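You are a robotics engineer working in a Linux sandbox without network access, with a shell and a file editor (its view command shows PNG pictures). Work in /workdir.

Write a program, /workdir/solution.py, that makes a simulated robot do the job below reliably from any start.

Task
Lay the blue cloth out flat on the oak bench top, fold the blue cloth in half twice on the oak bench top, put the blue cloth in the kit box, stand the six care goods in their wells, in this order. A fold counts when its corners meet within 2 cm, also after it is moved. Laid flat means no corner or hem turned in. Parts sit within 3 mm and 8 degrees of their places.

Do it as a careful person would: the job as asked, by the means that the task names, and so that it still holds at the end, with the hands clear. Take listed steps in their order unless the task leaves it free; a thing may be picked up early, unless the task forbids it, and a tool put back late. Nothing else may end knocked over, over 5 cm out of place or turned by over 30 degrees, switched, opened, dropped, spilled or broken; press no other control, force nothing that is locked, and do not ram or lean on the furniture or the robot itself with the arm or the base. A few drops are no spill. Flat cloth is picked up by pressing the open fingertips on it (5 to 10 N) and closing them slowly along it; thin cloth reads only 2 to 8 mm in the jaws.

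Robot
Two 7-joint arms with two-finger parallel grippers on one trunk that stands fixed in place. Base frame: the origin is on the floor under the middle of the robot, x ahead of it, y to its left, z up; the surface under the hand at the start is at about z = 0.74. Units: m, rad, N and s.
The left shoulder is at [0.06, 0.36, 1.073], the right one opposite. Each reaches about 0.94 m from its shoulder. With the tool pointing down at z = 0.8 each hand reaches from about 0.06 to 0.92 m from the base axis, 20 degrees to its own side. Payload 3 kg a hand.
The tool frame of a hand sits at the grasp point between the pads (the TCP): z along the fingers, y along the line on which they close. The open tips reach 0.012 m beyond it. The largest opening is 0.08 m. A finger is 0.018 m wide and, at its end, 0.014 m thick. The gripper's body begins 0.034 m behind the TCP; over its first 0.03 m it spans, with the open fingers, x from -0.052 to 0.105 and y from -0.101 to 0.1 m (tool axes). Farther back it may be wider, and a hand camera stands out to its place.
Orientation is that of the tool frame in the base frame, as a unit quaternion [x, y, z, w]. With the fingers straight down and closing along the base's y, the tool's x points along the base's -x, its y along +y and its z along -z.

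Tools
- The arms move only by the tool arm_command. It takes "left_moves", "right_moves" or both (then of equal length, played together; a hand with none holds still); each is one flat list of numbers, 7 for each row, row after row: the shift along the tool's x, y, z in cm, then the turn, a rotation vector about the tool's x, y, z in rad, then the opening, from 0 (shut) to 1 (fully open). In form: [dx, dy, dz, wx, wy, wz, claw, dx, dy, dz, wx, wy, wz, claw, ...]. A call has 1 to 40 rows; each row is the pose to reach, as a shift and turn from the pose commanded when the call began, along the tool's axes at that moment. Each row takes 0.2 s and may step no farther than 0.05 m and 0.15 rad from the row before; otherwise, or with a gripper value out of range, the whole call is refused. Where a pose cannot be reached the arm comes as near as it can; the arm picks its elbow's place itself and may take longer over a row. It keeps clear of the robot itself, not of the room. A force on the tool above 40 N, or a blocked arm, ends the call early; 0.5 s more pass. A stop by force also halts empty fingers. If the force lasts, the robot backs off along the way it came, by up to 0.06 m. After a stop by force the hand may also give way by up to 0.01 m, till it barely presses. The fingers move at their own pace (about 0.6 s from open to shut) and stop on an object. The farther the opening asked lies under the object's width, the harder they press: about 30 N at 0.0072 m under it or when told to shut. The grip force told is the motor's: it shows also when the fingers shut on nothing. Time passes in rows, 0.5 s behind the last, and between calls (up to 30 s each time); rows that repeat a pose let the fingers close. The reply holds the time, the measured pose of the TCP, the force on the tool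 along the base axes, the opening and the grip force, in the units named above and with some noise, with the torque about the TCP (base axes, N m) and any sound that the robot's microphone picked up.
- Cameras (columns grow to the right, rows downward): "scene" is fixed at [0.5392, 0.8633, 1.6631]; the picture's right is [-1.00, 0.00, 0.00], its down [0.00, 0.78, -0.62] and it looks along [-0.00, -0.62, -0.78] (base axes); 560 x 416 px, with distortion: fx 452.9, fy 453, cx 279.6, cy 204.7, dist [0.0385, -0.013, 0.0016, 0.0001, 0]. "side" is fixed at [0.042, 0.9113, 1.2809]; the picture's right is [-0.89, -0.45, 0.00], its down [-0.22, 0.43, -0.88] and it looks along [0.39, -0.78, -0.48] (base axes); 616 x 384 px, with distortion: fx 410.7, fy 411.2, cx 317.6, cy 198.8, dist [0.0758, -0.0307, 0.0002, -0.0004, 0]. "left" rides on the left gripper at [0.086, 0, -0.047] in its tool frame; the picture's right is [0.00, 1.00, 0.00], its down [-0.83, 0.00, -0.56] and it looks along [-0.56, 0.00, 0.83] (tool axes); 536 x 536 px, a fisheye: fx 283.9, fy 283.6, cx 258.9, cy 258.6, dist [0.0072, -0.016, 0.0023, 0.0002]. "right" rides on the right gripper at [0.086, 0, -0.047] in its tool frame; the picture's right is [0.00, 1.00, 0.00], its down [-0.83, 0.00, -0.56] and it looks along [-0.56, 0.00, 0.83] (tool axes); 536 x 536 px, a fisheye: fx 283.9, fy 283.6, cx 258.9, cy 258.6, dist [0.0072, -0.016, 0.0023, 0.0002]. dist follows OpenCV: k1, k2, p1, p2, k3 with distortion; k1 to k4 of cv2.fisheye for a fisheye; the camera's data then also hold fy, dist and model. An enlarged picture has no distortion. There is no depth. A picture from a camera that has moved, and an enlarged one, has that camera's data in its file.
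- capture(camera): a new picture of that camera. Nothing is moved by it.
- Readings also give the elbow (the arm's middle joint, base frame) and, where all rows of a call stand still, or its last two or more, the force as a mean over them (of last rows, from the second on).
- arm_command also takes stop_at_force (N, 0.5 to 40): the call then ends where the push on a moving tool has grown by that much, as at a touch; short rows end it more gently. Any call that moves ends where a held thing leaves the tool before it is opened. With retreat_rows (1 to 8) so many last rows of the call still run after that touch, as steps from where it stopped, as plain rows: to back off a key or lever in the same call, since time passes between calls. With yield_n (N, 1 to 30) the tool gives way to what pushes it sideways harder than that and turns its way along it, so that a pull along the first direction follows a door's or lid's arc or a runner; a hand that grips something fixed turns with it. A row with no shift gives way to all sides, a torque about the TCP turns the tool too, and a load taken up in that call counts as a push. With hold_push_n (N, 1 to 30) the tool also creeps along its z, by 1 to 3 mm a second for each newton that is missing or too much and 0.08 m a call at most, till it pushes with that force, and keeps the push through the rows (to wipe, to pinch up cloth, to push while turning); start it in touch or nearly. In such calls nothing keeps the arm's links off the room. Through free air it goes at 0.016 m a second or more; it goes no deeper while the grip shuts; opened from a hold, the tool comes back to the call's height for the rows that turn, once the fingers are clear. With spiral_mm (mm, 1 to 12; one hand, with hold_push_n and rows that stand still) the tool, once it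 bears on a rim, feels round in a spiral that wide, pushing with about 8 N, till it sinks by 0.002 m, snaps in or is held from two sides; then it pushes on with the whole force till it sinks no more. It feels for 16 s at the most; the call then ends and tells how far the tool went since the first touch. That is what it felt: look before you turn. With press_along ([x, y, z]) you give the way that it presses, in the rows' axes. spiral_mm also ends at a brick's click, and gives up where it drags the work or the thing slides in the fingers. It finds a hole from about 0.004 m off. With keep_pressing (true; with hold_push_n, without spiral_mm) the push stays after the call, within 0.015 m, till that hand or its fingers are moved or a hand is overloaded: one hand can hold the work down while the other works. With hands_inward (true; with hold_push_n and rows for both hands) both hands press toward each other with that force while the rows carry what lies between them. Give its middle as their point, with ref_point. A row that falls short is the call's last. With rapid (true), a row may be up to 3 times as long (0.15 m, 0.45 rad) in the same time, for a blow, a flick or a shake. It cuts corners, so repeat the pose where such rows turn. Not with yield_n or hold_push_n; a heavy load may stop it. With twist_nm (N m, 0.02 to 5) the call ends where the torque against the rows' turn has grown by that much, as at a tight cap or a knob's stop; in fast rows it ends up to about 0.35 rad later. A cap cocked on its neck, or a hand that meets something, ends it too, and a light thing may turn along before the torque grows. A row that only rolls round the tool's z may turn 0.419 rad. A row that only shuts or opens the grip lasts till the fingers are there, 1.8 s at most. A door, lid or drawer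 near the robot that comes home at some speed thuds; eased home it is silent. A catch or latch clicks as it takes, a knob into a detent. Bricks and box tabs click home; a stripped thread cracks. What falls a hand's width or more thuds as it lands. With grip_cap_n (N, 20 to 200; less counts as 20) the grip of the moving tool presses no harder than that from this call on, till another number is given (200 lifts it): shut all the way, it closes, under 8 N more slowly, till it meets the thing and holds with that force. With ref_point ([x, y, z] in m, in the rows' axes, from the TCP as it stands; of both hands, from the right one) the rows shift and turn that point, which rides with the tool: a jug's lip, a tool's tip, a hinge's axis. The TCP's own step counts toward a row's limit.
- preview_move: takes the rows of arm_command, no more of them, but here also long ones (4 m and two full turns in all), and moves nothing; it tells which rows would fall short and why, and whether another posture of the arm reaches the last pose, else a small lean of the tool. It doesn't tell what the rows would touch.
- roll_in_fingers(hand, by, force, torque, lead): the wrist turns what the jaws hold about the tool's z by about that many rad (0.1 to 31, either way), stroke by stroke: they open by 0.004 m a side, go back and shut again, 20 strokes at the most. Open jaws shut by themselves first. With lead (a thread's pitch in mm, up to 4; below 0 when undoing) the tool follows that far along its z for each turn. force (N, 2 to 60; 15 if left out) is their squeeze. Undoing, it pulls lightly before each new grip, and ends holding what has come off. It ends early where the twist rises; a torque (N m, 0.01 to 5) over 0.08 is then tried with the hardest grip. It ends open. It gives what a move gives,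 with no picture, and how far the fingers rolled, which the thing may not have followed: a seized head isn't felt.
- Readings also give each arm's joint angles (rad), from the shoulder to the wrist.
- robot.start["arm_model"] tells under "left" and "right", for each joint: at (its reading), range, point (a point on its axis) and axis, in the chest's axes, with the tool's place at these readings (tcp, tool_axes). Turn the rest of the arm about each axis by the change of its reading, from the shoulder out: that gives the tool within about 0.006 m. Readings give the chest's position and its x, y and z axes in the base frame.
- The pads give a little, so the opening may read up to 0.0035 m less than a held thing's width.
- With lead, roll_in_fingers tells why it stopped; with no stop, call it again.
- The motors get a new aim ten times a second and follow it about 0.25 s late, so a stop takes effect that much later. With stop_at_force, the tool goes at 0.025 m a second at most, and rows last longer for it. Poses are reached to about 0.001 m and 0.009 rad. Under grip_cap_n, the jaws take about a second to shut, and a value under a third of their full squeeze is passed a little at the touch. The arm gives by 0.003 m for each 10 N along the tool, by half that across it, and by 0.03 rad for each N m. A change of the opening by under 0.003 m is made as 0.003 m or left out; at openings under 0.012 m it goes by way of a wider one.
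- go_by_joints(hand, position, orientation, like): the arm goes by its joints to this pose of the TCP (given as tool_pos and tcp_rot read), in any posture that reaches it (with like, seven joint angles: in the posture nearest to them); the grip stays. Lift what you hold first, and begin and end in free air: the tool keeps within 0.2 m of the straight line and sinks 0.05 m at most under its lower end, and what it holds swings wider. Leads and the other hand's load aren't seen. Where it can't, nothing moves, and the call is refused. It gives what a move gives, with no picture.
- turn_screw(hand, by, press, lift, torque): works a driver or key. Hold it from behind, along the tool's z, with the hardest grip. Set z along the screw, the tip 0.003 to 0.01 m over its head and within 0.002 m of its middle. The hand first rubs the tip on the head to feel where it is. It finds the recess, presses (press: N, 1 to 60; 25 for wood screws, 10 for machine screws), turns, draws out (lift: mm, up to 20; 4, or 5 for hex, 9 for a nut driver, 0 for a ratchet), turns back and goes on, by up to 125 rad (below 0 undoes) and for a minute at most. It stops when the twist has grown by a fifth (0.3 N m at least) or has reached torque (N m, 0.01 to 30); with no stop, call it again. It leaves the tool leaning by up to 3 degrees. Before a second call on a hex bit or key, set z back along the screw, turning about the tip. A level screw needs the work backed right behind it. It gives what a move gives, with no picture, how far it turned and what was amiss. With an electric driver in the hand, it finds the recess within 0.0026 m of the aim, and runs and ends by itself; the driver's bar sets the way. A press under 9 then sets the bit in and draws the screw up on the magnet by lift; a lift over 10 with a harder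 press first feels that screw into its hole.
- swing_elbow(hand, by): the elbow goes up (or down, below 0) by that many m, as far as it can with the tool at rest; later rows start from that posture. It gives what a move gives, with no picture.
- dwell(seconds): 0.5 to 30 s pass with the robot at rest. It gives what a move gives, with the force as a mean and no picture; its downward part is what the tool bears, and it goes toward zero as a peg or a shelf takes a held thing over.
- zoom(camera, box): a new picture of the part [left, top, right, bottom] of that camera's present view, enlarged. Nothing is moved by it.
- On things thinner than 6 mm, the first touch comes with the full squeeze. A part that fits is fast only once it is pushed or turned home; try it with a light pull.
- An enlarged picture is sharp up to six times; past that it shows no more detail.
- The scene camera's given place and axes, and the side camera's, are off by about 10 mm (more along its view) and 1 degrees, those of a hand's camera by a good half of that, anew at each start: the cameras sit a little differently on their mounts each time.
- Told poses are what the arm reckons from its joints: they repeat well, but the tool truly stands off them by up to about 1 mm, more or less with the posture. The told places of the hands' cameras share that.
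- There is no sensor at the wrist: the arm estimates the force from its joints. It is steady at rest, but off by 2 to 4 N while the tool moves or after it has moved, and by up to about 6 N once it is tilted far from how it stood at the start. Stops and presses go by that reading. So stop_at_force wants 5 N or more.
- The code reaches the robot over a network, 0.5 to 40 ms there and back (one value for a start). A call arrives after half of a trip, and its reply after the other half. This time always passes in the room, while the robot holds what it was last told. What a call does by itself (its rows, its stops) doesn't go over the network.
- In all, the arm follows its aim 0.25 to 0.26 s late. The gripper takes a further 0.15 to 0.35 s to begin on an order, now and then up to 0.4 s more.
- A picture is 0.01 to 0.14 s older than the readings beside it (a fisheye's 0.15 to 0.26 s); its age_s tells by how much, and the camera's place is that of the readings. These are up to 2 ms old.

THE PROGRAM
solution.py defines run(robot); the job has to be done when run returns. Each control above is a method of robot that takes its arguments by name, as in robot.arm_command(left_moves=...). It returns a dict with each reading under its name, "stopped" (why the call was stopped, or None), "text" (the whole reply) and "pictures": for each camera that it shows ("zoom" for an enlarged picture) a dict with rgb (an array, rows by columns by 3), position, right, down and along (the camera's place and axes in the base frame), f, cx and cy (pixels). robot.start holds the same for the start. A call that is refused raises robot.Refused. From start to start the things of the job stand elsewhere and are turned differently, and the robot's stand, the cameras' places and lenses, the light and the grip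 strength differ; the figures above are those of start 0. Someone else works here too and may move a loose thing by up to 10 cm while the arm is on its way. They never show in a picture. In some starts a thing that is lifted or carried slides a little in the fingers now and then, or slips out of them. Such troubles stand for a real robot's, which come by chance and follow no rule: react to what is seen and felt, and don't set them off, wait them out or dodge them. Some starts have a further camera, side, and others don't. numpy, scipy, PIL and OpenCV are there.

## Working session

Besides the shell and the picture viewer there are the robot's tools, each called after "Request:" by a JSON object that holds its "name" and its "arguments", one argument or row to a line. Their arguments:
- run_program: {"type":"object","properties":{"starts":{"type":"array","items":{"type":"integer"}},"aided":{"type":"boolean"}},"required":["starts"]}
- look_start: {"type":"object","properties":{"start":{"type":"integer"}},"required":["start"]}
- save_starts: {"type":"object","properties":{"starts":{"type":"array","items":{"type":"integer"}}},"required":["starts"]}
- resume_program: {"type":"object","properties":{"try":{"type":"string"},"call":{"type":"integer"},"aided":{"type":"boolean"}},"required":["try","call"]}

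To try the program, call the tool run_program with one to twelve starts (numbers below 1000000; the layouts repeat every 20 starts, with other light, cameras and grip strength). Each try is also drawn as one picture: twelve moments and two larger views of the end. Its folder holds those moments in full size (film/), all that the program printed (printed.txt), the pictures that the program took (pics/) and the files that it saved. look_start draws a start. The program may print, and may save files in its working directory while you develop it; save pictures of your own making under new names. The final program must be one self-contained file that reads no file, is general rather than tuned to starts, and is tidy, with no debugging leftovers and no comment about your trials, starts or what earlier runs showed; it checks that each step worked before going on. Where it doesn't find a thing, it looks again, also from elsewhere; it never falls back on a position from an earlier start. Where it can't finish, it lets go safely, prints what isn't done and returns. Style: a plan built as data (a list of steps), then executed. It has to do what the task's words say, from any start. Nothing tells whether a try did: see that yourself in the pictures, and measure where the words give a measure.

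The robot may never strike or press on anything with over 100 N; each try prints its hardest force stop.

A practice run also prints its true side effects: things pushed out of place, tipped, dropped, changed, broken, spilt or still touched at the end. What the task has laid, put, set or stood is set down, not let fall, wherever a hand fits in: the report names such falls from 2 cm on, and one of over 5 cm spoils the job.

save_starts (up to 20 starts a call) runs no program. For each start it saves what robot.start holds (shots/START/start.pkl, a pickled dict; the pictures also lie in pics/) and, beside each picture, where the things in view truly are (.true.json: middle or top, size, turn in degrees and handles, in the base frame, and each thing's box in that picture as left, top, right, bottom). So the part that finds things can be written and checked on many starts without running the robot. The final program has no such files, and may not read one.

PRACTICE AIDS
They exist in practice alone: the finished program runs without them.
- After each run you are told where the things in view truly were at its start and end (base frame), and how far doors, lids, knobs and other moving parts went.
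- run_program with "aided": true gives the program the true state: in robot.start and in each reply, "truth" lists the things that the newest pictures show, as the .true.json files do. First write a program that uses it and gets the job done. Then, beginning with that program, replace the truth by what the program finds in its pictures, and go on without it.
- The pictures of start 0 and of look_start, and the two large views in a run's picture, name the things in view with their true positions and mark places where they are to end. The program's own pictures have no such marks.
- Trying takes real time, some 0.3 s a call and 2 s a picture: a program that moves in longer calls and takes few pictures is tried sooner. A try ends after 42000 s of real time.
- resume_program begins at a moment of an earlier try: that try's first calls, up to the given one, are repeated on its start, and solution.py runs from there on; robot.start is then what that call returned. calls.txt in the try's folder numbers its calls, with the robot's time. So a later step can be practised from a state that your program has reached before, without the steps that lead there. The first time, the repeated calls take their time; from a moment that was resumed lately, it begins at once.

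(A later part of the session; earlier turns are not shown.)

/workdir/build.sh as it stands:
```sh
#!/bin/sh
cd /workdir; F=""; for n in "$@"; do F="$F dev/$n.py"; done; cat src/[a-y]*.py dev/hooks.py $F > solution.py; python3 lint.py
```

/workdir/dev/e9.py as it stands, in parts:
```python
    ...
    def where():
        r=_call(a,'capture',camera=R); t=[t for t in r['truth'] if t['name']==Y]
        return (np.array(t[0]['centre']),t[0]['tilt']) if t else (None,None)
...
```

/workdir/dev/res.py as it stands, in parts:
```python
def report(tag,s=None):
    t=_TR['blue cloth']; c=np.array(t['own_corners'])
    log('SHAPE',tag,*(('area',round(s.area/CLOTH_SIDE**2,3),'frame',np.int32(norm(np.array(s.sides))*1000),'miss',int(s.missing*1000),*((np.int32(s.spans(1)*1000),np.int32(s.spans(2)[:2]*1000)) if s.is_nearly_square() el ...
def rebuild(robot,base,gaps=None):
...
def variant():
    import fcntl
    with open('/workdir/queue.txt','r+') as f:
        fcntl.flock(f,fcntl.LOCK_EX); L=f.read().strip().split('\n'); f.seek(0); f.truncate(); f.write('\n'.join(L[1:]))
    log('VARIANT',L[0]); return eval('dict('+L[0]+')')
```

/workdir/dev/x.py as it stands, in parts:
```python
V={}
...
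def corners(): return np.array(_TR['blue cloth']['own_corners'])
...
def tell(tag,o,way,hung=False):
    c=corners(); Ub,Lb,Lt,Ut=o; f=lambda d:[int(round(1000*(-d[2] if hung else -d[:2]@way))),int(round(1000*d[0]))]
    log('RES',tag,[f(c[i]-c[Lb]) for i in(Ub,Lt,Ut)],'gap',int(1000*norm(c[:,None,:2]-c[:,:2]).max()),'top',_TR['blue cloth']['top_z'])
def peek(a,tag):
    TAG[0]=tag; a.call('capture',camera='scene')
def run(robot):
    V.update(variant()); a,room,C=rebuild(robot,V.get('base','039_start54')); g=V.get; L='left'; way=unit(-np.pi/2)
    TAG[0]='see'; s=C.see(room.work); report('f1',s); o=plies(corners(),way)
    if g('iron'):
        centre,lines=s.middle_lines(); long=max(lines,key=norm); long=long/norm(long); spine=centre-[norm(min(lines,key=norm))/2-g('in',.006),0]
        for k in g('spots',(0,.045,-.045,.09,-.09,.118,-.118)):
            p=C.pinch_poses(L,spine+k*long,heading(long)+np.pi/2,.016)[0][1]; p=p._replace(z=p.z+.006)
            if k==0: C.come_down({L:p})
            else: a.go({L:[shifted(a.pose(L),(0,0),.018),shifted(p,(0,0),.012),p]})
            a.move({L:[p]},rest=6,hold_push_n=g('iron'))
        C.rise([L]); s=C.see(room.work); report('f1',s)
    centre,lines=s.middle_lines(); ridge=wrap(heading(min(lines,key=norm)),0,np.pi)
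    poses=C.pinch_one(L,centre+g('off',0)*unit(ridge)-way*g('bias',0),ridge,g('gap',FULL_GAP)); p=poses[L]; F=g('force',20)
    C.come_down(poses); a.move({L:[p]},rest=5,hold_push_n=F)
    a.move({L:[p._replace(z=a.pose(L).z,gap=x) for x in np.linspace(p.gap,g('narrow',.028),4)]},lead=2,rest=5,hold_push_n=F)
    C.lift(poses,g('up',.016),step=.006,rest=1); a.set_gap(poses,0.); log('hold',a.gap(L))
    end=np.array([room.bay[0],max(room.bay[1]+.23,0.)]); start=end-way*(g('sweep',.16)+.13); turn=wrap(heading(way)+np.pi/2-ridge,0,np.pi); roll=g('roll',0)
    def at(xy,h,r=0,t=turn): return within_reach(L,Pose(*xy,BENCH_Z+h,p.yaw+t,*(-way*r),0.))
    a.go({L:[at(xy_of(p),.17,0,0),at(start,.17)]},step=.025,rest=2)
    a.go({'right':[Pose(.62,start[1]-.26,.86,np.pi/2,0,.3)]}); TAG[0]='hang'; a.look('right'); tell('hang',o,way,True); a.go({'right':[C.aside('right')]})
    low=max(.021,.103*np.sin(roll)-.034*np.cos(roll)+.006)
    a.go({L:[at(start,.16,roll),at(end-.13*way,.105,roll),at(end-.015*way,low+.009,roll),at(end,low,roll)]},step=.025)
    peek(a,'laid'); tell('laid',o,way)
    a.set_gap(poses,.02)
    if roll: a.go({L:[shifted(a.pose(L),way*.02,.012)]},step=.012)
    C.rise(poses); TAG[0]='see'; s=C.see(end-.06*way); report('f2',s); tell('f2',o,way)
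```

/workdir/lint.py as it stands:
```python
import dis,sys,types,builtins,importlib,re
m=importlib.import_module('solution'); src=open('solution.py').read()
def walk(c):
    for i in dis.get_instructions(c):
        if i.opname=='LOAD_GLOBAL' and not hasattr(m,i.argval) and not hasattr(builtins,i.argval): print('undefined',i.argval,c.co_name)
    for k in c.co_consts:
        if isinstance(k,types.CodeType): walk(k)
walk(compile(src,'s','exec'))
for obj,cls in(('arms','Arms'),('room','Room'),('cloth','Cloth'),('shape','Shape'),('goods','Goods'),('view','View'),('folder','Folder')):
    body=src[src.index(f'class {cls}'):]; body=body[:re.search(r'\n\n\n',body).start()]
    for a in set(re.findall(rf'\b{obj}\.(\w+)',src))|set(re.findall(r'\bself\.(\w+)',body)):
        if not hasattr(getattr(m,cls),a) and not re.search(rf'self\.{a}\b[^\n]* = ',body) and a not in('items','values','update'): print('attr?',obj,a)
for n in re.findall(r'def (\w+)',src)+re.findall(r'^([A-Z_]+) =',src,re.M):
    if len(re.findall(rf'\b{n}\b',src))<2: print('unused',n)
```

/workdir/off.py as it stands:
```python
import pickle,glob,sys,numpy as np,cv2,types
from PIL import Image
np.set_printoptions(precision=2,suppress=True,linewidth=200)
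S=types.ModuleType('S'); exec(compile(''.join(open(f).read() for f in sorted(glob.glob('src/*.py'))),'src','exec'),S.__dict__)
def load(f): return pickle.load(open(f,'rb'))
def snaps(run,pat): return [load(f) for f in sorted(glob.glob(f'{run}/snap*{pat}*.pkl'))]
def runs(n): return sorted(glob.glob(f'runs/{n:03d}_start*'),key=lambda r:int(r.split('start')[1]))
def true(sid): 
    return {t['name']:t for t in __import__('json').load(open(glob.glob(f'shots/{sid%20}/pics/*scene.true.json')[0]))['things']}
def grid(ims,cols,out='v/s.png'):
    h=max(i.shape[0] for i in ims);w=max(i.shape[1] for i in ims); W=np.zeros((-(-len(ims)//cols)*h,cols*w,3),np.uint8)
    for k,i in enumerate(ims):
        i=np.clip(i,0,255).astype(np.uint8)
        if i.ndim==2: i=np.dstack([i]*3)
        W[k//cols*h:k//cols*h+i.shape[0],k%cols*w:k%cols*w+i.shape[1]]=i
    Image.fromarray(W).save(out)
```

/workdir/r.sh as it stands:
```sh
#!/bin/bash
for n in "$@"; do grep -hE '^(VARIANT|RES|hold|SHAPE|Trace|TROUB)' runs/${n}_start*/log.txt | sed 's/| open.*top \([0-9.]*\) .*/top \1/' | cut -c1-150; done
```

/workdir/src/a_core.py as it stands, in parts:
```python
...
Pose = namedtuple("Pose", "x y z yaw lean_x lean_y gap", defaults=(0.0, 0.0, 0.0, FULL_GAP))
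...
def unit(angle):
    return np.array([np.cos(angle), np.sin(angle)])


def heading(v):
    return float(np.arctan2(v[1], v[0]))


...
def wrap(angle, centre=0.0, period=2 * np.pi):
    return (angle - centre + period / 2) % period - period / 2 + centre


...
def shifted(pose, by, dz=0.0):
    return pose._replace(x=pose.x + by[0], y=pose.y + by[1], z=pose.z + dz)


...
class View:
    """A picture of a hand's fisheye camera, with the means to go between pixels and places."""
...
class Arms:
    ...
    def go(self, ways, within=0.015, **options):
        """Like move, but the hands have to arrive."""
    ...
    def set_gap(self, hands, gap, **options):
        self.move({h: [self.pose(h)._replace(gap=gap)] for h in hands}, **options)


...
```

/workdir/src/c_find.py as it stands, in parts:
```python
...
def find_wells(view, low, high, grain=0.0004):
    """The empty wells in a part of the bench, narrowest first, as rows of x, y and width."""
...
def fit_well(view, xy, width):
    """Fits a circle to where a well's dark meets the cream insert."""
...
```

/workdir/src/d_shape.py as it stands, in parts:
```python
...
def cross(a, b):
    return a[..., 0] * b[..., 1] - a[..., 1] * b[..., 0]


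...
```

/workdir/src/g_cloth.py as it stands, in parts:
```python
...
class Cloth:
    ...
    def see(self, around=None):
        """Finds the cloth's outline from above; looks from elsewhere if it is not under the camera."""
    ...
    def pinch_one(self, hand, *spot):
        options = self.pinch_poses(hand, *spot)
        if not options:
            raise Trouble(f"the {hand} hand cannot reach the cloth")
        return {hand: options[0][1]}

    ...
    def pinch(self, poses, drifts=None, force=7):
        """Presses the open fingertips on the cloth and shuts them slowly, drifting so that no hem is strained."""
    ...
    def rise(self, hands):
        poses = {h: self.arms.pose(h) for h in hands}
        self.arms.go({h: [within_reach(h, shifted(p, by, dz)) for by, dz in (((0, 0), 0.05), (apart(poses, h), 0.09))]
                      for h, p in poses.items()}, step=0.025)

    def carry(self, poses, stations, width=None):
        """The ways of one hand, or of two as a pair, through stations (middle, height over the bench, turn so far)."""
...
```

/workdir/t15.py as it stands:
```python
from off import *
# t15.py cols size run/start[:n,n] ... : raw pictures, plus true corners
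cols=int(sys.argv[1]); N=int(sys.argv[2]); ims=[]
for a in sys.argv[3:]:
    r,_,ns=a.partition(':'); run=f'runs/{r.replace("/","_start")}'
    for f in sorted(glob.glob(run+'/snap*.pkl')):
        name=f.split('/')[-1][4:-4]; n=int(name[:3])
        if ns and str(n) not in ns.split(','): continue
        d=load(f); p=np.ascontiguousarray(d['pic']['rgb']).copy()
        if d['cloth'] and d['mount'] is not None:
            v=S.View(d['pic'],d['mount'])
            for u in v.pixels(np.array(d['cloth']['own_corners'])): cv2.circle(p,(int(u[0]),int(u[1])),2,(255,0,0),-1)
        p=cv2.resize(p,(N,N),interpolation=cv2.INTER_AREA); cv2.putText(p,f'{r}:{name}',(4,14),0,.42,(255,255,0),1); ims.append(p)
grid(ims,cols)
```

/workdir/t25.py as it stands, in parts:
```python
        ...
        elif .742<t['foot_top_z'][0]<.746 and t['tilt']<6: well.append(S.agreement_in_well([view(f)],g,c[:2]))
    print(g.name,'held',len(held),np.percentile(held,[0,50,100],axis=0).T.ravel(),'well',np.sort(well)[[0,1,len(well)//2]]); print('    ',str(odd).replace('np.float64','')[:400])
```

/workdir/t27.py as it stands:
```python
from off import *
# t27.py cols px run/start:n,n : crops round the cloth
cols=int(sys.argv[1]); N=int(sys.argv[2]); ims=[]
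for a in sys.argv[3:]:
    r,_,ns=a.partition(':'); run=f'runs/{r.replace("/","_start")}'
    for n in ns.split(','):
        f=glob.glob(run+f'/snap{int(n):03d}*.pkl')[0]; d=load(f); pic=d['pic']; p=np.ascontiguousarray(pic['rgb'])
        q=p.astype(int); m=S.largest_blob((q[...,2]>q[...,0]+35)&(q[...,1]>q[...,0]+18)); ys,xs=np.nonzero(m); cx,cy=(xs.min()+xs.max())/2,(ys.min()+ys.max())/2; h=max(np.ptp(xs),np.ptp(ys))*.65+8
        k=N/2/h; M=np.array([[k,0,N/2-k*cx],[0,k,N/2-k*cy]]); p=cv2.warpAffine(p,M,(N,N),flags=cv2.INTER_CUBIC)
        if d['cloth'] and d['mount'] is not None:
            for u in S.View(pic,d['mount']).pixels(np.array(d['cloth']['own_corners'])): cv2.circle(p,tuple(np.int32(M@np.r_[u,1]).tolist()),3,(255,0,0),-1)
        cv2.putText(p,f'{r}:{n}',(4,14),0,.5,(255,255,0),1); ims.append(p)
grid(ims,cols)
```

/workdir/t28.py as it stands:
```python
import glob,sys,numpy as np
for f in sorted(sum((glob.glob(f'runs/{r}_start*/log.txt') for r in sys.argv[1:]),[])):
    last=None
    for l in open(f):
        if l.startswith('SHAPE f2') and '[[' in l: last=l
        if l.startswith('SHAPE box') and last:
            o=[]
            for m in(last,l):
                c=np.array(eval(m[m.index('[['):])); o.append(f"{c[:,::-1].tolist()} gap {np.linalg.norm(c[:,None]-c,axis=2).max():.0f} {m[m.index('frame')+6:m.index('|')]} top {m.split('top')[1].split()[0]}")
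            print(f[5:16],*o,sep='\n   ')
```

Request:
{"name": "resume_program", "arguments": {
  "try": "039_start54",
  "call": 148,
  "aided": true
}}

```text
start 54: the program ran to its end; ended at 377 s after 18 calls; force stops 0; side effects: none; picture: runs/046_start54/film.png
truly, at the start (base frame, m): blue cloth middle [0.588, 0.299, 0.759], its own corners [[0.49, 0.338, 0.746], [0.573, 0.29, 0.741], [0.641, 0.175, 0.773], [0.635, 0.4, 0.741]], 31% lying open; oak bench top top [0.69, -0.09, 0.74], turned -90.0 degrees; kit box top [0.6, -0.268, 0.744], turned -90.0 degrees; teal wash bottle middle [0.427, -0.377, 0.775], turned -166.0 degrees; yellow wax stick middle [0.442, -0.305, 0.768], turned 26.0 degrees; pink polish jar middle [0.447, -0.185, 0.761], turned -3.0 degrees; red dusting brush middle [0.449, -0.51, 0.768], turned 3.0 degrees; green silk reel middle [0.375, -0.416, 0.763], turned 30.0 degrees; purple pearl vial middle [0.505, -0.043, 0.765], turned 12.0 degrees; navy kit box middle [0.6, -0.32, 0.753], turned -90.0 degrees
truly, at the end (base frame, m): blue cloth middle [0.532, 0.158, 0.745], its own corners [[0.592, 0.222, 0.741], [0.594, 0.225, 0.748], [0.584, 0.253, 0.743], [0.594, 0.224, 0.741]], 26% lying open; oak bench top top [0.69, -0.09, 0.74], turned -90.0 degrees; kit box top [0.6, -0.268, 0.744], turned -90.0 degrees; teal wash bottle middle [0.427, -0.377, 0.775], turned -166.0 degrees; yellow wax stick middle [0.442, -0.305, 0.768], turned 26.0 degrees; pink polish jar middle [0.447, -0.185, 0.761], turned -3.0 degrees; red dusting brush middle [0.449, -0.51, 0.768], turned 3.0 degrees; green silk reel middle [0.375, -0.416, 0.763], turned 30.0 degrees; purple pearl vial middle [0.561, -0.537,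 0.765], turned -43.0 degrees; navy kit box middle [0.6, -0.32, 0.753], turned -90.0 degrees
```

Request:
{"name": "resume_program", "arguments": {
  "try": "039_start54",
  "call": 148,
  "aided": true
}}

```text
start 54: the program ran to its end; ended at 373 s after 18 calls; force stops 0; side effects: none; picture: runs/047_start54/film.png
truly, at the start (base frame, m): blue cloth middle [0.588, 0.299, 0.759], its own corners [[0.49, 0.338, 0.746], [0.573, 0.29, 0.741], [0.641, 0.175, 0.773], [0.635, 0.4, 0.741]], 31% lying open; oak bench top top [0.69, -0.09, 0.74], turned -90.0 degrees; kit box top [0.6, -0.268, 0.744], turned -90.0 degrees; teal wash bottle middle [0.427, -0.377, 0.775], turned -166.0 degrees; yellow wax stick middle [0.442, -0.305, 0.768], turned 26.0 degrees; pink polish jar middle [0.447, -0.185, 0.761], turned -3.0 degrees; red dusting brush middle [0.449, -0.51, 0.768], turned 3.0 degrees; green silk reel middle [0.375, -0.416, 0.763], turned 30.0 degrees; purple pearl vial middle [0.505, -0.043, 0.765], turned 12.0 degrees; navy kit box middle [0.6, -0.32, 0.753], turned -90.0 degrees
truly, at the end (base frame, m): blue cloth middle [0.528, 0.14, 0.745], its own corners [[0.593, 0.224, 0.741], [0.612, 0.045, 0.741], [0.588, 0.229, 0.75], [0.592, 0.228, 0.743]], 33% lying open; oak bench top top [0.69, -0.09, 0.74], turned -90.0 degrees; kit box top [0.6, -0.268, 0.744], turned -90.0 degrees; teal wash bottle middle [0.427, -0.377, 0.775], turned -166.0 degrees; yellow wax stick middle [0.442, -0.305, 0.768], turned 26.0 degrees; pink polish jar middle [0.447, -0.185, 0.761], turned -3.0 degrees; red dusting brush middle [0.449, -0.51, 0.768], turned 3.0 degrees; green silk reel middle [0.375, -0.416, 0.763], turned 30.0 degrees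; purple pearl vial middle [0.561, -0.537, 0.765], turned -43.0 degrees; navy kit box middle [0.6, -0.32, 0.753], turned -90.0 degrees
```

```bash
cd /workdir; ./r.sh 046 047; python3 t27.py 3 400 046/54:2,3,4 047/54:2,3,4
```

```text
VARIANT deep=0.042,gap=0.05,lean=0.03,off=0.04
SHAPE f1 area 0.501 frame [145 290] miss 5 top 0.754
hold 0.0031
hold 0.0029
RES mid [[-8, -33], [-7, -34], [-160, -22], [-154, -34]] [1, 5, 99, 76]
RES laid [[-1, -31], [0, -33], [-20, -19], [-31, -36]] [1, 5, 58, 32]
SHAPE f2 area 0.249 frame [144 167] miss 28 top 0.77
RES f2 [[-2, -2], [29, -10], [1, 0]] gap 32 top 0.77
VARIANT deep=0.042,gap=0.05,lean=0.03,narrow=0.018,up=0.008
SHAPE f1 area 0.501 frame [145 290] miss 5 top 0.754
hold 0.0105
hold 0.0104
RES mid [[-7, -70], [-6, -71], [-195, -50], [-289, -54]] [1, 5, 67, 10]
RES laid [[0, -72], [3, -71], [-65, -62], [-177, -90]] [1, 5, 24, 1]
SHAPE f2 area 0.313 frame [162 213] miss 67 top 0.778
RES f2 [[-4, 1], [1, -4], [-183, 20]] gap 185 top 0.778
```

View /workdir/v/s.png

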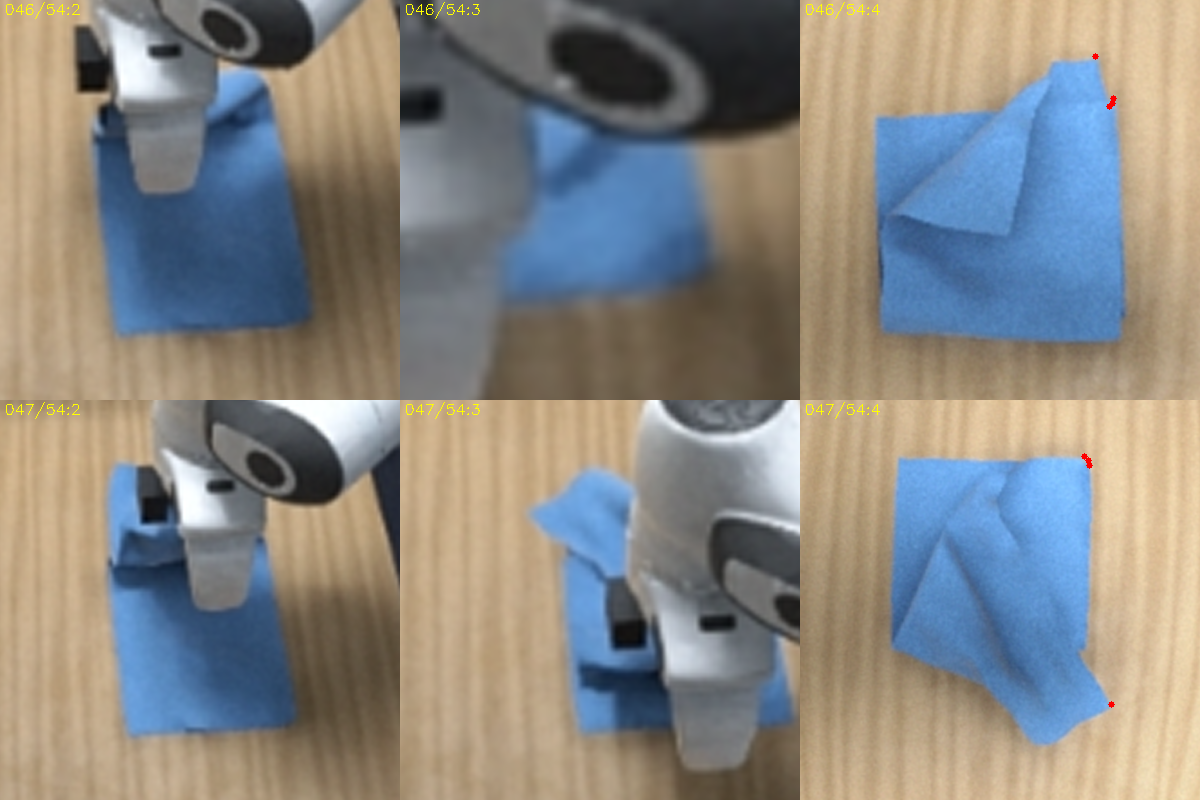

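```bash
cd /workdir; sed -i "s/if l.startswith('SHAPE box') and last:/if l.startswith('SHAPE box') and last and 'frame' in l and 'frame' in last:/" t28.py; python3 t28.py '03?' | tail -24; cat > dev/z.py <<'E'
def run(robot):
    V.update(variant()); a,room,C=rebuild(robot,V.get('base','042_start54') if 0 else '039_start54'); g=V.get; L=g('hand','left'); way=unit(-np.pi/2)
    TAG[0]='see'; s=C.see(np.array([.6,.05])); report('f2',s); c=corners(); o=g('o',(2,1,0,3)); tell('before',o,way); W=way
    for rep in range(g('reps',1)):
        p,q=sorted((k.xy for k in s.corners),key=lambda xy: xy@W)[2:]; m=(p+q)/2; w=unit(wrap(heading(p-q)+np.pi/2,heading(W),np.pi))
        m=m+g('off',0)*np.array([1,0]); deep,gap=g('deep',.022),g('gap',.034)
        edge=s.points[np.abs(cross(s.points-m,w))<.01]; xy=m+w*(((edge-m)@w).max()-deep+gap/2)
        poses=C.pinch_one(L,xy,heading(w)+np.pi/2,gap); poses={L:shifted(poses[L],(0,0),.004)}
        C.pinch(poses,{L:-w*gap/2},force=6)
        W=-W; end=np.array([.6,.06])+W*.07; start=end-W*.26; turn=wrap(heading(W)-heading(w),0,np.pi)
        a.go(C.carry(poses,[(xy-w*.05,.10,0),(xy-w*.1,.17,0),(start,.17,turn)]),step=.025,rest=2)
        a.go(C.carry(poses,[(start,.16,turn),(end-.13*W,.105,turn),(end-.015*W,.03,turn),(end,.021,turn)]),step=.025)
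        a.set_gap(poses,.02); C.rise(poses); s=C.see(end-.06*W); report('f2',s); tell('after',o,W)
E
./build.sh res x z; tail -2 runs/042_start54/calls.txt; printf 'reps=2\n' > queue.txt
```

```text
037_start33
   [[11, -16], [6, -12], [-13, 18], [-3, 9]] gap 42 [158 158] miss 17  top 0.772
   [[11, -18], [9, -14], [-12, 20], [-9, 12]] gap 44 [163 166] miss 22  top 0.772
037_start36
   [[2, -2], [5, -8], [-10, 10], [5, -2]] gap 23 [149 152] miss 19  top 0.77
   [[0, -1], [4, -6], [-9, 11], [4, -2]] gap 21 [147 159] miss 16  top 0.77
037_start37
   [[-5, 4], [21, -25], [-16, 16], [-2, 6]] gap 55 [156 164] miss 23  top 0.773
   [[-4, 6], [18, -27], [-11, 15], [-5, 8]] gap 51 [158 173] miss 27  top 0.771
039_start49
   [[-3, -2], [-1, -1], [-3, -4], [6, 6]] gap 13 [144 146] miss 5  top 0.758
   [[-1, -4], [-1, -1], [0, -3], [1, 7]] gap 11 [149 150] miss 7  top 0.762
039_start53
   [[2, 6], [6, -2], [4, -5], [-12, 2]] gap 18 [150 151] miss 10  top 0.764
   [[-8, 11], [8, -5], [7, -6], [-8, 1]] gap 23 [153 161] miss 16  top 0.767
039_start54
   [[2, -2], [2, -2], [-9, 9], [4, -4]] gap 18 [147 150] miss 9  top 0.757
   [[0, 0], [0, 0], [-5, 6], [4, -4]] gap 13 [150 150] miss 6  top 0.758
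039_start56
   [[0, 13], [-11, 3], [13, -13], [-3, -2]] gap 29 [144 159] miss 14  top 0.775
   [[-3, 9], [-12, -3], [17, -3], [-1, -2]] gap 29 [145 163] miss 12  top 0.771
039_start58
   [[-31, 3], [-24, 4], [30, -3], [25, -3]] gap 61 [149 164] miss 23  top 0.783
   [[-16, -12], [-17, -10], [23, 12], [9, 9]] gap 46 [161 162] miss 24  top 0.764
attr? room min
unused start_id
unused thing
167 379.2 s go_by_joints
168 381.1 s go_by_joints
```

```bash
cd /workdir; python3 - <<'E'
s=open('dev/x.py').read()
s=s.replace("report('f2',s); tell('f2',o,way)","report('f2',s); tell('f2',o,way); return a,room,C,s,o")
s=s.replace("    a.go({'right':[Pose(.62","    if g('peek'): a.go({'right':[Pose(.62").replace("    peek(a,'laid'); tell('laid',o,way)\n","")
open('dev/x.py','w').write(s)
s=open('dev/z.py').read()
i=s.index("    for rep")
s="_x=run\ndef run(robot):\n    a,room,C,s,o=_x(robot); g=V.get; L=g('hand','left'); W=unit(-np.pi/2)\n"+s[i:]
open('dev/z.py','w').write(s)
E
./build.sh res x z
```

```text
attr? room min
unused start_id
unused thing
```

Request:
{"name": "resume_program", "arguments": {
  "try": "039_start54",
  "call": 148,
  "aided": true
}}

```text
start 54: the program ran to its end; ended at 424 s after 36 calls; force stops 0; side effects: none; picture: runs/048_start54/film.png
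truly, at the start (base frame, m): blue cloth middle [0.588, 0.299, 0.759], its own corners [[0.49, 0.338, 0.746], [0.573, 0.29, 0.741], [0.641, 0.175, 0.773], [0.635, 0.4, 0.741]], 31% lying open; oak bench top top [0.69, -0.09, 0.74], turned -90.0 degrees; kit box top [0.6, -0.268, 0.744], turned -90.0 degrees; teal wash bottle middle [0.427, -0.377, 0.775], turned -166.0 degrees; yellow wax stick middle [0.442, -0.305, 0.768], turned 26.0 degrees; pink polish jar middle [0.447, -0.185, 0.761], turned -3.0 degrees; red dusting brush middle [0.449, -0.51, 0.768], turned 3.0 degrees; green silk reel middle [0.375, -0.416, 0.763], turned 30.0 degrees; purple pearl vial middle [0.505, -0.043, 0.765], turned 12.0 degrees; navy kit box middle [0.6, -0.32, 0.753], turned -90.0 degrees
truly, at the end (base frame, m): blue cloth middle [0.603, 0.048, 0.743], its own corners [[0.674, 0.117, 0.742], [0.668, 0.116, 0.741], [0.669, 0.111, 0.741], [0.666, 0.122, 0.746]], 27% lying open; oak bench top top [0.69, -0.09, 0.74], turned -90.0 degrees; kit box top [0.6, -0.268, 0.744], turned -90.0 degrees; teal wash bottle middle [0.427, -0.377, 0.775], turned -166.0 degrees; yellow wax stick middle [0.442, -0.305, 0.768], turned 26.0 degrees; pink polish jar middle [0.447, -0.185, 0.761], turned -3.0 degrees; red dusting brush middle [0.449, -0.51, 0.768], turned 3.0 degrees; green silk reel middle [0.375, -0.416, 0.763], turned 30.0 degrees; purple pearl vial middle [0.561, -0.537, 0.765], turned -43.0 degrees; navy kit box middle [0.6, -0.32, 0.753], turned -90.0 degrees
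```

```bash
cd /workdir; ./r.sh 048; tail -3 runs/048_start54/printed.txt; python3 t27.py 3 400 048/54:2,3,4
```

```text
VARIANT reps=2
SHAPE f1 area 0.501 frame [145 290] miss 5 top 0.754
hold 0.0031
SHAPE f2 area 0.258 frame [147 148] miss 9 top 0.759
RES f2 [[-12, 11], [-2, 2], [0, -1]] gap 16 top 0.759
hold {'left': 0.0044}
SHAPE f2 area 0.256 frame [145 146] miss 3 top 0.759
RES after [[-3, 3], [-3, 0], [-13, 5]] gap 13 top 0.759
hold {'left': 0.0032}
SHAPE f2 area 0.254 frame [146 147] miss 6 top 0.756
RES after [[-5, 1], [1, 6], [6, -2]] gap 11 top 0.756
```

View /workdir/v/s.png

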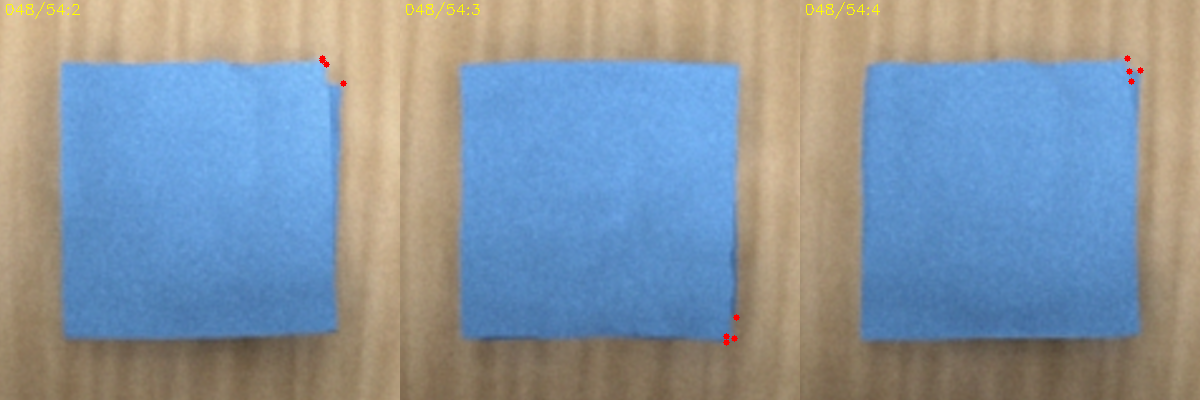

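```bash
cd /workdir; cut -c1-220 runs/039_start51/log.txt | sed -n '1,32p'; echo; cut -c1-260 runs/039_start52/log.txt | tail -32; cat off.py
```

```text
VARIANT pair=1,force=20
STEP look over the bench call 0
#1 snap1 left see_look-the-bench ([[0.439, 0.212, 0.746], [0.51, 0.169, 0.742], [0.549, 0.03, 0.742], [0.609, 0.223, 0.741]], 0.31, 0.799)
#2 snap2 right see_look-the-bench ([[0.439, 0.212, 0.746], [0.51, 0.169, 0.742], [0.549, 0.03, 0.742], [0.609, 0.223, 0.741]], 0.31, 0.799)
#3  n=10  real=13 clk=3.5 L=[0.6083, 0.2992, 1.0897, -0.004, -0.2991, 0.0026] F=[1.8, -1.0, 0.6] o=0.0801 g=0.0 R=[0.6087, -0.2996, 1.0892, 0.0, -0.3033, 0.002] F=[0.9, 0.6, 0.0] o=0.0801 g=0.1
#4 snap3 left see_look-the-bench ([[0.439, 0.212, 0.746], [0.51, 0.169, 0.742], [0.549, 0.03, 0.742], [0.609, 0.223, 0.741]], 0.31, 0.799)
#5 snap4 right see_look-the-bench ([[0.439, 0.212, 0.746], [0.51, 0.169, 0.742], [0.549, 0.03, 0.742], [0.609, 0.223, 0.741]], 0.31, 0.799)
#6  n=16  real=25 clk=7.3 L=[0.6206, 0.1712, 0.9592, -1.5651, -0.0009, 0.2982] F=[-1.1, 1.7, 1.2] o=0.0801 g=0.1 R=[0.62, -0.1726, 0.9591, 1.5708, 0.0014, -0.3024] F=[0.7, -0.8, -2.0] o=0.0801 g=0.0
#7 snap5 left see_look-the-bench ([[0.439, 0.212, 0.746], [0.51, 0.169, 0.742], [0.549, 0.03, 0.742], [0.609, 0.223, 0.741]], 0.31, 0.799)
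#8 snap6 right see_look-the-bench ([[0.439, 0.212, 0.746], [0.51, 0.169, 0.742], [0.549, 0.03, 0.742], [0.609, 0.223, 0.741]], 0.31, 0.799)
#9  n=16  real=39 clk=12.0 L=[0.4619, 0.2617, 1.0603, -3.1436, 0.2991, 0.0037] F=[-0.4, -1.3, -0.2] o=0.0801 g=0.1 R=[0.4615, -0.26, 1.06, 3.1396, 0.2991, 0.0017] F=[2.0, 0.4, -0.5] o=0.0801 g=0.0
#10 snap7 left see_look-the-bench ([[0.439, 0.212, 0.746], [0.51, 0.169, 0.742], [0.549, 0.03, 0.742], [0.609, 0.223, 0.741]], 0.31, 0.799)
#11 snap8 right see_look-the-bench ([[0.439, 0.212, 0.746], [0.51, 0.169, 0.742], [0.549, 0.03, 0.742], [0.609, 0.223, 0.741]], 0.31, 0.799)
#12  n=20  real=64 clk=19.5 L=[0.5337, 0.348, 1.0309, -0.8395, 0.078, -0.0019] F=[-1.3, -1.5, 1.2] o=0.0801 g=0.0 R=[0.5318, -0.4084, 0.9505, 3.1456, 0.084, 0.0022] F=[1.1, -0.7, -1.0] o=0.0801 g=0.0
#13  n=8  real=69 clk=21.8 L=[0.5604, 0.3796, 1.0197, -0.004, 0.0, 0.0] F=[0.8, -1.7, 1.1] o=0.0801 g=0.1 R=[0.5561, -0.463, 0.9102, 3.1376, -0.004, -0.004] F=[0.0, 0.6, -0.1] o=0.0801 g=0.0
#14 snap9 right see_look-the-bench ([[0.439, 0.212, 0.746], [0.51, 0.169, 0.742], [0.549, 0.03, 0.742], [0.609, 0.223, 0.741]], 0.31, 0.799)
#15  n=16  real=81 clk=25.9 L=[0.5605, 0.3796, 1.0207, -0.004, 0.0, 0.0] F=[0.7, -0.8, 0.6] o=0.0801 g=0.1 R=[0.5558, -0.4634, 0.9107, 1.5736, -0.0014, -0.0014] F=[3.4, 0.7, -0.4] o=0.0801 g=0.1
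#16 snap10 right see_look-the-bench ([[0.439, 0.212, 0.746], [0.51, 0.169, 0.742], [0.549, 0.03, 0.742], [0.609, 0.223, 0.741]], 0.31, 0.799)
#17  n=16  real=93 clk=30.1 L=[0.5596, 0.3801, 1.0193, 0.004, 0.0, 0.0] F=[-0.1, 0.4, 0.7] o=0.0801 g=0.0 R=[0.5565, -0.4622, 0.9096, -0.002, 0.004, -0.002] F=[0.6, 0.9, 0.0] o=0.0801 g=0.0
#18 snap11 right see_look-the-bench ([[0.439, 0.212, 0.746], [0.51, 0.169, 0.742], [0.549, 0.03, 0.742], [0.609, 0.223, 0.741]], 0.31, 0.799)
#19  n=4  real=99 clk=32.0 L=[0.5598, 0.3799, 1.0204, -0.006, -0.002, 0.0] F=[-0.5, -1.7, 1.3] o=0.0801 g=0.1 R=[0.4858, -0.4637, 0.9102, -0.002, 0.004, 0.006] F=[2.2, 0.0, -2.8] o=0.0801 g=0.0
#20 snap12 right see_look-the-bench ([[0.439, 0.212, 0.746], [0.51, 0.169, 0.742], [0.549, 0.03, 0.742], [0.609, 0.223, 0.741]], 0.31, 0.799)
#21  n=10  real=108 clk=34.9 L=[0.5601, 0.3803, 1.02, 0.004, -0.002, -0.0] F=[-0.1, -2.1, 0.8] o=0.0801 g=0.0 R=[0.5413, -0.4775, 0.9097, 0.7859, -0.0078, 0.0032] F=[1.8, 0.1, -0.9] o=0.0801 g=0.2
#22 snap13 right see_look-the-bench ([[0.439, 0.212, 0.746], [0.51, 0.169, 0.742], [0.549, 0.03, 0.742], [0.609, 0.223, 0.741]], 0.31, 0.799)
#23  n=14  real=118 clk=38.7 L=[0.5601, 0.3804, 1.0199, 0.004, 0.008, 0.0] F=[0.2, -1.3, 1.4] o=0.0801 g=0.1 R=[0.5818, -0.4922, 0.91, 2.3011, 0.0038, -0.0061] F=[1.6, -0.4, -1.2] o=0.0801 g=0.0
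#24 snap14 right see_look-the-bench ([[0.439, 0.212, 0.746], [0.51, 0.169, 0.742], [0.549, 0.03, 0.742], [0.609, 0.223, 0.741]], 0.31, 0.799)
FAILED the six wells were not seen from several sides
#25  n=2  real=125 clk=40.4 L=[0.5596, 0.4205, 1.0497, 0.004, 0.006, -0.002] F=[-0.2, -0.6, 0.6] o=0.0801 g=0.0
#26  n=2  real=126 clk=41.3 R=[0.5828, -0.5325, 0.9409, 2.3011, 0.0038, -0.0061] F=[3.2, 0.2, -2.7] o=0.0801 g=0.1
#27  n=2  real=129 clk=42.2 L=[0.5589, 0.4603, 1.0794, 0.004, 0.008, -0.002] F=[-2.3, -1.5, 1.3] o=0.0801 g=0.1
#28  n=2  real=131 clk=43.3 R=[0.5825, -0.5723, 0.9705, 2.3011, 0.0038, -0.0061] F=[2.3, -1.2, 0.0] o=0.0801 g=0.0
STEP look over the bench call 28

#54  n=14 {'stop_at_force': 6} real=270 clk=78.1 R=[0.7906, -0.4586, 0.7797, -0.044, 0.0039, -0.0041] F=[-0.7, 1.6, 3.2] o=0.0294 g=40.1
#55  n=1  real=274 clk=79.2 R=[0.7906, -0.4593, 0.7776, -0.044, 0.004, 0.0019] F=[0.1, -0.4, 0.8] o=0.0476 g=0.0
#56  n=3  real=277 clk=80.4 R=[0.7899, -0.4583, 0.8194, -0.044, 0.0058, -0.0081] F=[0.6, 0.8, -0.3] o=0.0476 g=0.0
#57  n=2  real=280 clk=81.3 R=[0.7913, -0.4589, 0.9005, -0.044, 0.0058, -0.0081] F=[0.2, 0.9, -0.1] o=0.0476 g=0.0
STEP lay the cloth out flat call 57
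#58  n=17  real=289 clk=85.2 L=[0.6216, 0.1923, 1.0389, -1.5781, 0.0002, 0.458] F=[-0.5, 0.0, 2.9] o=0.0801 g=0.1 R=[0.5795, -0.3205, 0.9612, 1.5708, -0.0042, 0.0071] F=[-1.0, 0.6, -0.2] o=0.0801 g=0.0
#59 snap21 left see_lay-cloth-flat ([[0.611, 0.443, 0.751], [0.672, 0.391, 0.741], [0.667, 0.324, 0.753], [0.773, 0.479, 0.741]], 0.32, 0.799)
#60 go_by_joints n=0 {'hand': 'left', 'position': [0.6216, 0.1923, 1.0389], 'orientation': [0.6911389328896697, 0.6861379275865609, 0.1600321696994894, -0.16103237076011118], 'like': [0.29018209790886407, 0.276, 0.0, 1.819, 0.0, 1.335, -1.287876361094571]} rea
#61  n=20  real=305 clk=90.7 L=[0.5996, 0.3962, 0.9961, -1.5793, -0.002, 0.2041] F=[-3.1, 2.2, 1.3] o=0.0801 g=0.0 R=[0.6564, 0.11, 1.0046, 1.5708, 0.0014, -0.2424] F=[0.5, 1.2, -1.0] o=0.0801 g=0.1
TEXT right hand out of reach, approached as far as the arm can: row 11 (row 11: the arm is stretched; short by 0.006 m and 0.0 rad)
FAILED the left hand fell short
#62  n=2  real=308 clk=91.7 L=[0.5955, 0.4363, 1.0259, -1.5779, -0.0035, 0.2026] F=[-1.4, -0.9, 0.7] o=0.0801 g=0.1
#63  n=2  real=311 clk=92.8 R=[0.6602, 0.0698, 1.0348, 1.5708, 0.0014, -0.2424] F=[0.5, 0.1, -0.6] o=0.0801 g=0.0
#64  n=2  real=313 clk=93.8 L=[0.592, 0.4759, 1.0551, -1.5779, -0.0007, 0.2026] F=[-1.8, -1.7, 1.7] o=0.0801 g=0.1
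#65  n=2  real=315 clk=94.7 R=[0.6637, 0.031, 1.0646, 1.5708, 0.0014, -0.2424] F=[1.1, 0.8, 0.1] o=0.0801 g=0.0
STEP lay the cloth out flat call 65
#66  n=12  real=322 clk=97.8 L=[0.6219, 0.0428, 1.0393, -1.5708, 0.0, 0.4536] F=[-0.6, -0.4, 2.6] o=0.0801 g=0.0 R=[0.5803, -0.3209, 0.9608, 1.5694, 0.0014, 0.0014] F=[-0.1, 1.0, -1.3] o=0.0801 g=0.1
#67 snap22 left see_lay-cloth-flat ([[0.611, 0.443, 0.751], [0.672, 0.391, 0.741], [0.667, 0.324, 0.753], [0.773, 0.479, 0.741]], 0.32, 0.799)
#68  n=20  real=338 clk=102.8 L=[0.5987, 0.3304, 0.9946, -1.5722, 0.0044, 0.2026] F=[-1.6, -0.2, 1.8] o=0.0801 g=0.0 R=[0.6538, 0.1115, 1.0021, 1.5694, -0.003, -0.2496] F=[0.2, 1.0, 1.1] o=0.0801 g=0.0
TEXT right hand out of reach, approached as far as the arm can: row 11 (row 11: the arm is stretched; short by 0.006 m and 0.0 rad)
FAILED the left hand fell short
#69  n=2  real=341 clk=103.8 L=[0.5937, 0.3695, 1.0245, -1.5722, 0.0058, 0.2012] F=[-0.2, -2.3, 1.7] o=0.0801 g=0.0
#70  n=2  real=344 clk=104.9 R=[0.659, 0.0713, 1.0329, 1.5694, -0.003, -0.2496] F=[1.1, 0.7, 0.9] o=0.0801 g=0.0
#71  n=2  real=346 clk=106.0 L=[0.589, 0.4097, 1.0543, -1.5722, 0.0044, 0.2026] F=[-2.0, -2.5, 3.1] o=0.0801 g=0.0
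#72  n=2  real=348 clk=106.9 R=[0.6639, 0.0327, 1.0628, 1.5708, -0.0043, -0.248] F=[-0.1, 2.0, 0.1] o=0.0801 g=0.0
#73  n=15  real=356 clk=110.4 L=[0.5601, 0.3803, 1.0201, 0.004, 0.004, 0.0] F=[-0.7, -0.9, 3.4] o=0.0801 g=0.0 R=[0.5619, -0.3808, 1.0201, -0.0, 0.006, 0.002] F=[0.5, -0.2, 0.4] o=0.0801 g=0.0
END pink polish jar [0.568, -0.428, 0.761] 0
END green silk reel [0.709, -0.438, 0.763] 0
END purple pearl vial [0.482, -0.304, 0.765] 0
END yellow wax stick [0.518, -0.219, 0.768] 0
END red dusting brush [0.514, -0.387, 0.768] 0
END teal wash bottle [0.791, -0.458, 0.775] 0
import pickle,glob,sys,numpy as np,cv2,types
from PIL import Image
np.set_printoptions(precision=2,suppress=True,linewidth=200)
S=types.ModuleType('S'); exec(compile(''.join(open(f).read() for f in sorted(glob.glob('src/*.py'))),'src','exec'),S.__dict__)
def load(f): return pickle.load(open(f,'rb'))
def snaps(run,pat): return [load(f) for f in sorted(glob.glob(f'{run}/snap*{pat}*.pkl'))]
def runs(n): return sorted(glob.glob(f'runs/{n:03d}_start*'),key=lambda r:int(r.split('start')[1]))
def true(sid): 
    return {t['name']:t for t in __import__('json').load(open(glob.glob(f'shots/{sid%20}/pics/*scene.true.json')[0]))['things']}
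def grid(ims,cols,out='v/s.png'):
    h=max(i.shape[0] for i in ims);w=max(i.shape[1] for i in ims); W=np.zeros((-(-len(ims)//cols)*h,cols*w,3),np.uint8)
    for k,i in enumerate(ims):
        i=np.clip(i,0,255).astype(np.uint8)
        if i.ndim==2: i=np.dstack([i]*3)
        W[k//cols*h:k//cols*h+i.shape[0],k%cols*w:k%cols*w+i.shape[1]]=i
    Image.fromarray(W).save(out)
```

```bash
cd /workdir; python3 t15.py 3 440 039/51:9,10,11,12,13,14
```

```text
(no output)
```

View /workdir/v/s.png

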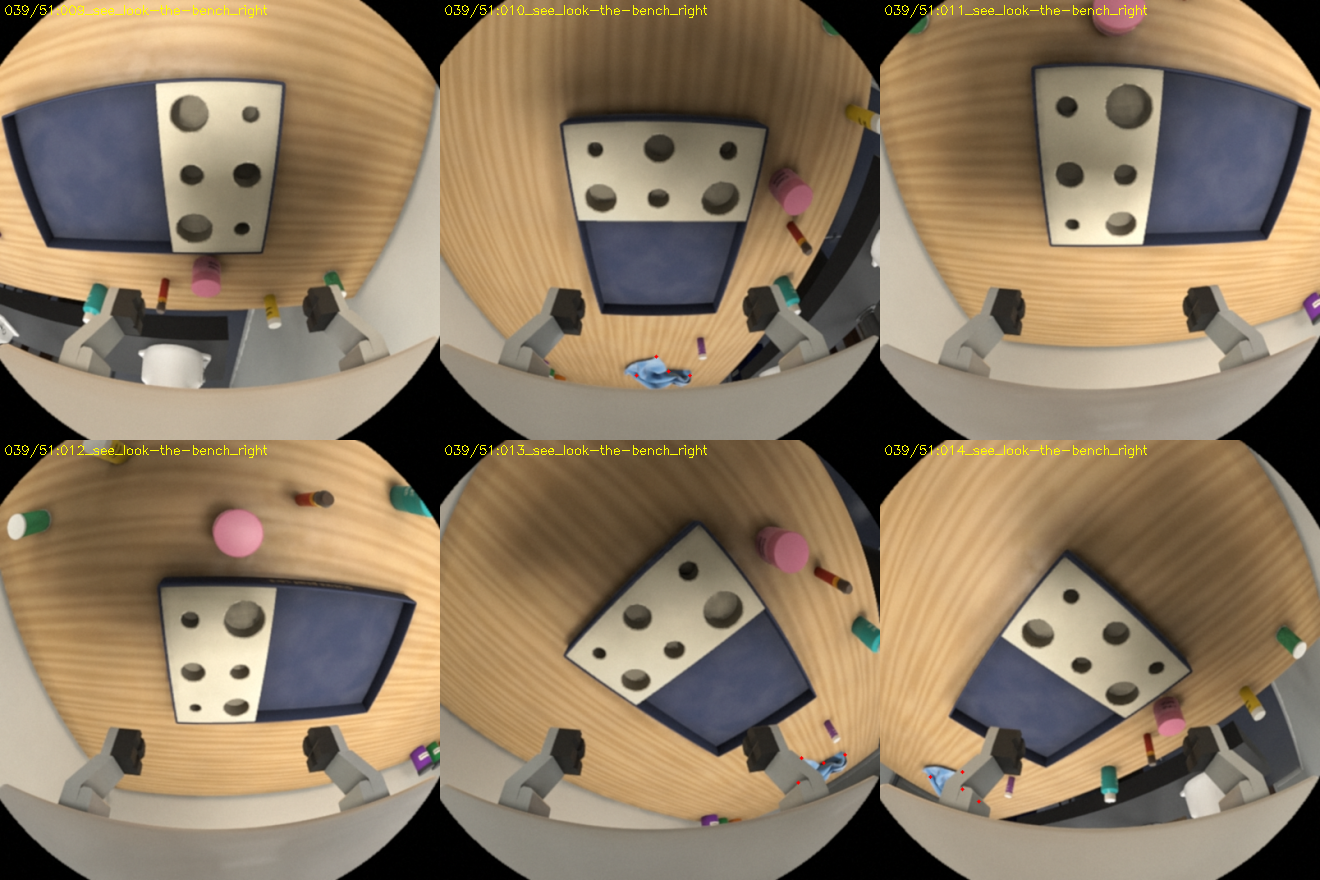

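```bash
cd /workdir; cat > t29.py <<'E'
from off import *
ims=[]
for n in (9,10,11,12,13,14):
    d=load(glob.glob(f'runs/039_start51/snap{n:03d}*')[0]); v=S.View(d['pic'],d['mount']); around=np.array([.556,-.463]); low,high=around-.12,around+.12; grain=.0004
    plan=v.plan(low,high,S.INSERT_Z,grain); grey=plan.mean(-1); size=int(0.044/grain)|1
    rim=cv2.blur(cv2.morphologyEx(grey,cv2.MORPH_CLOSE,np.ones((size,size))),(15,15)); dark=(grey<.76*rim).astype(np.uint8)
    _,labels,stats,centres=cv2.connectedComponentsWithStats(dark); o=[]
    for (_,_,w,h,area),c in zip(stats[1:],centres[1:]):
        width=2*grain*np.sqrt(area/np.pi)
        if .011<width<.048:
            xy,wd,ok=S.fit_well(v,low+grain*c[::-1],width); o.append((round(width*1000),round(area/max(w,h)**2,2),bool(ok)))
    print(n,len(S.find_wells(v,around-.22,around+.22)),str(o).replace('np.float64',''))
    ims.append(cv2.resize(np.where(dark[...,None],plan*[1,.3,.3],plan),(400,400)))
grid(ims,3)
E
python3 t29.py
```

```text
9 3 [(40, (0.79), False), (19, (0.74), False), (27, (0.76), False), (22, (0.73), True), (33, (0.8), True), (15, (0.79), True)]
10 1 [(40, (0.76), False), (19, (0.76), False), (27, (0.74), False), (22, (0.77), False), (33, (0.79), True), (15, (0.8), False)]
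11 2 [(40, (0.77), False), (19, (0.74), False), (27, (0.78), False), (22, (0.79), False), (33, (0.75), True), (16, (0.78), True)]
12 6 [(40, (0.75), True), (18, (0.78), True), (27, (0.76), True), (22, (0.75), True), (33, (0.76), True), (15, (0.8), True), (13, (0.92), False)]
13 6 [(39, (0.76), True), (18, (0.74), True), (27, (0.77), True), (22, (0.73), True), (33, (0.77), True), (15, (0.73), True)]
14 1 [(40, (0.76), False), (19, (0.74), False), (27, (0.79), False), (22, (0.75), False), (33, (0.76), True), (15, (0.75), False)]
```

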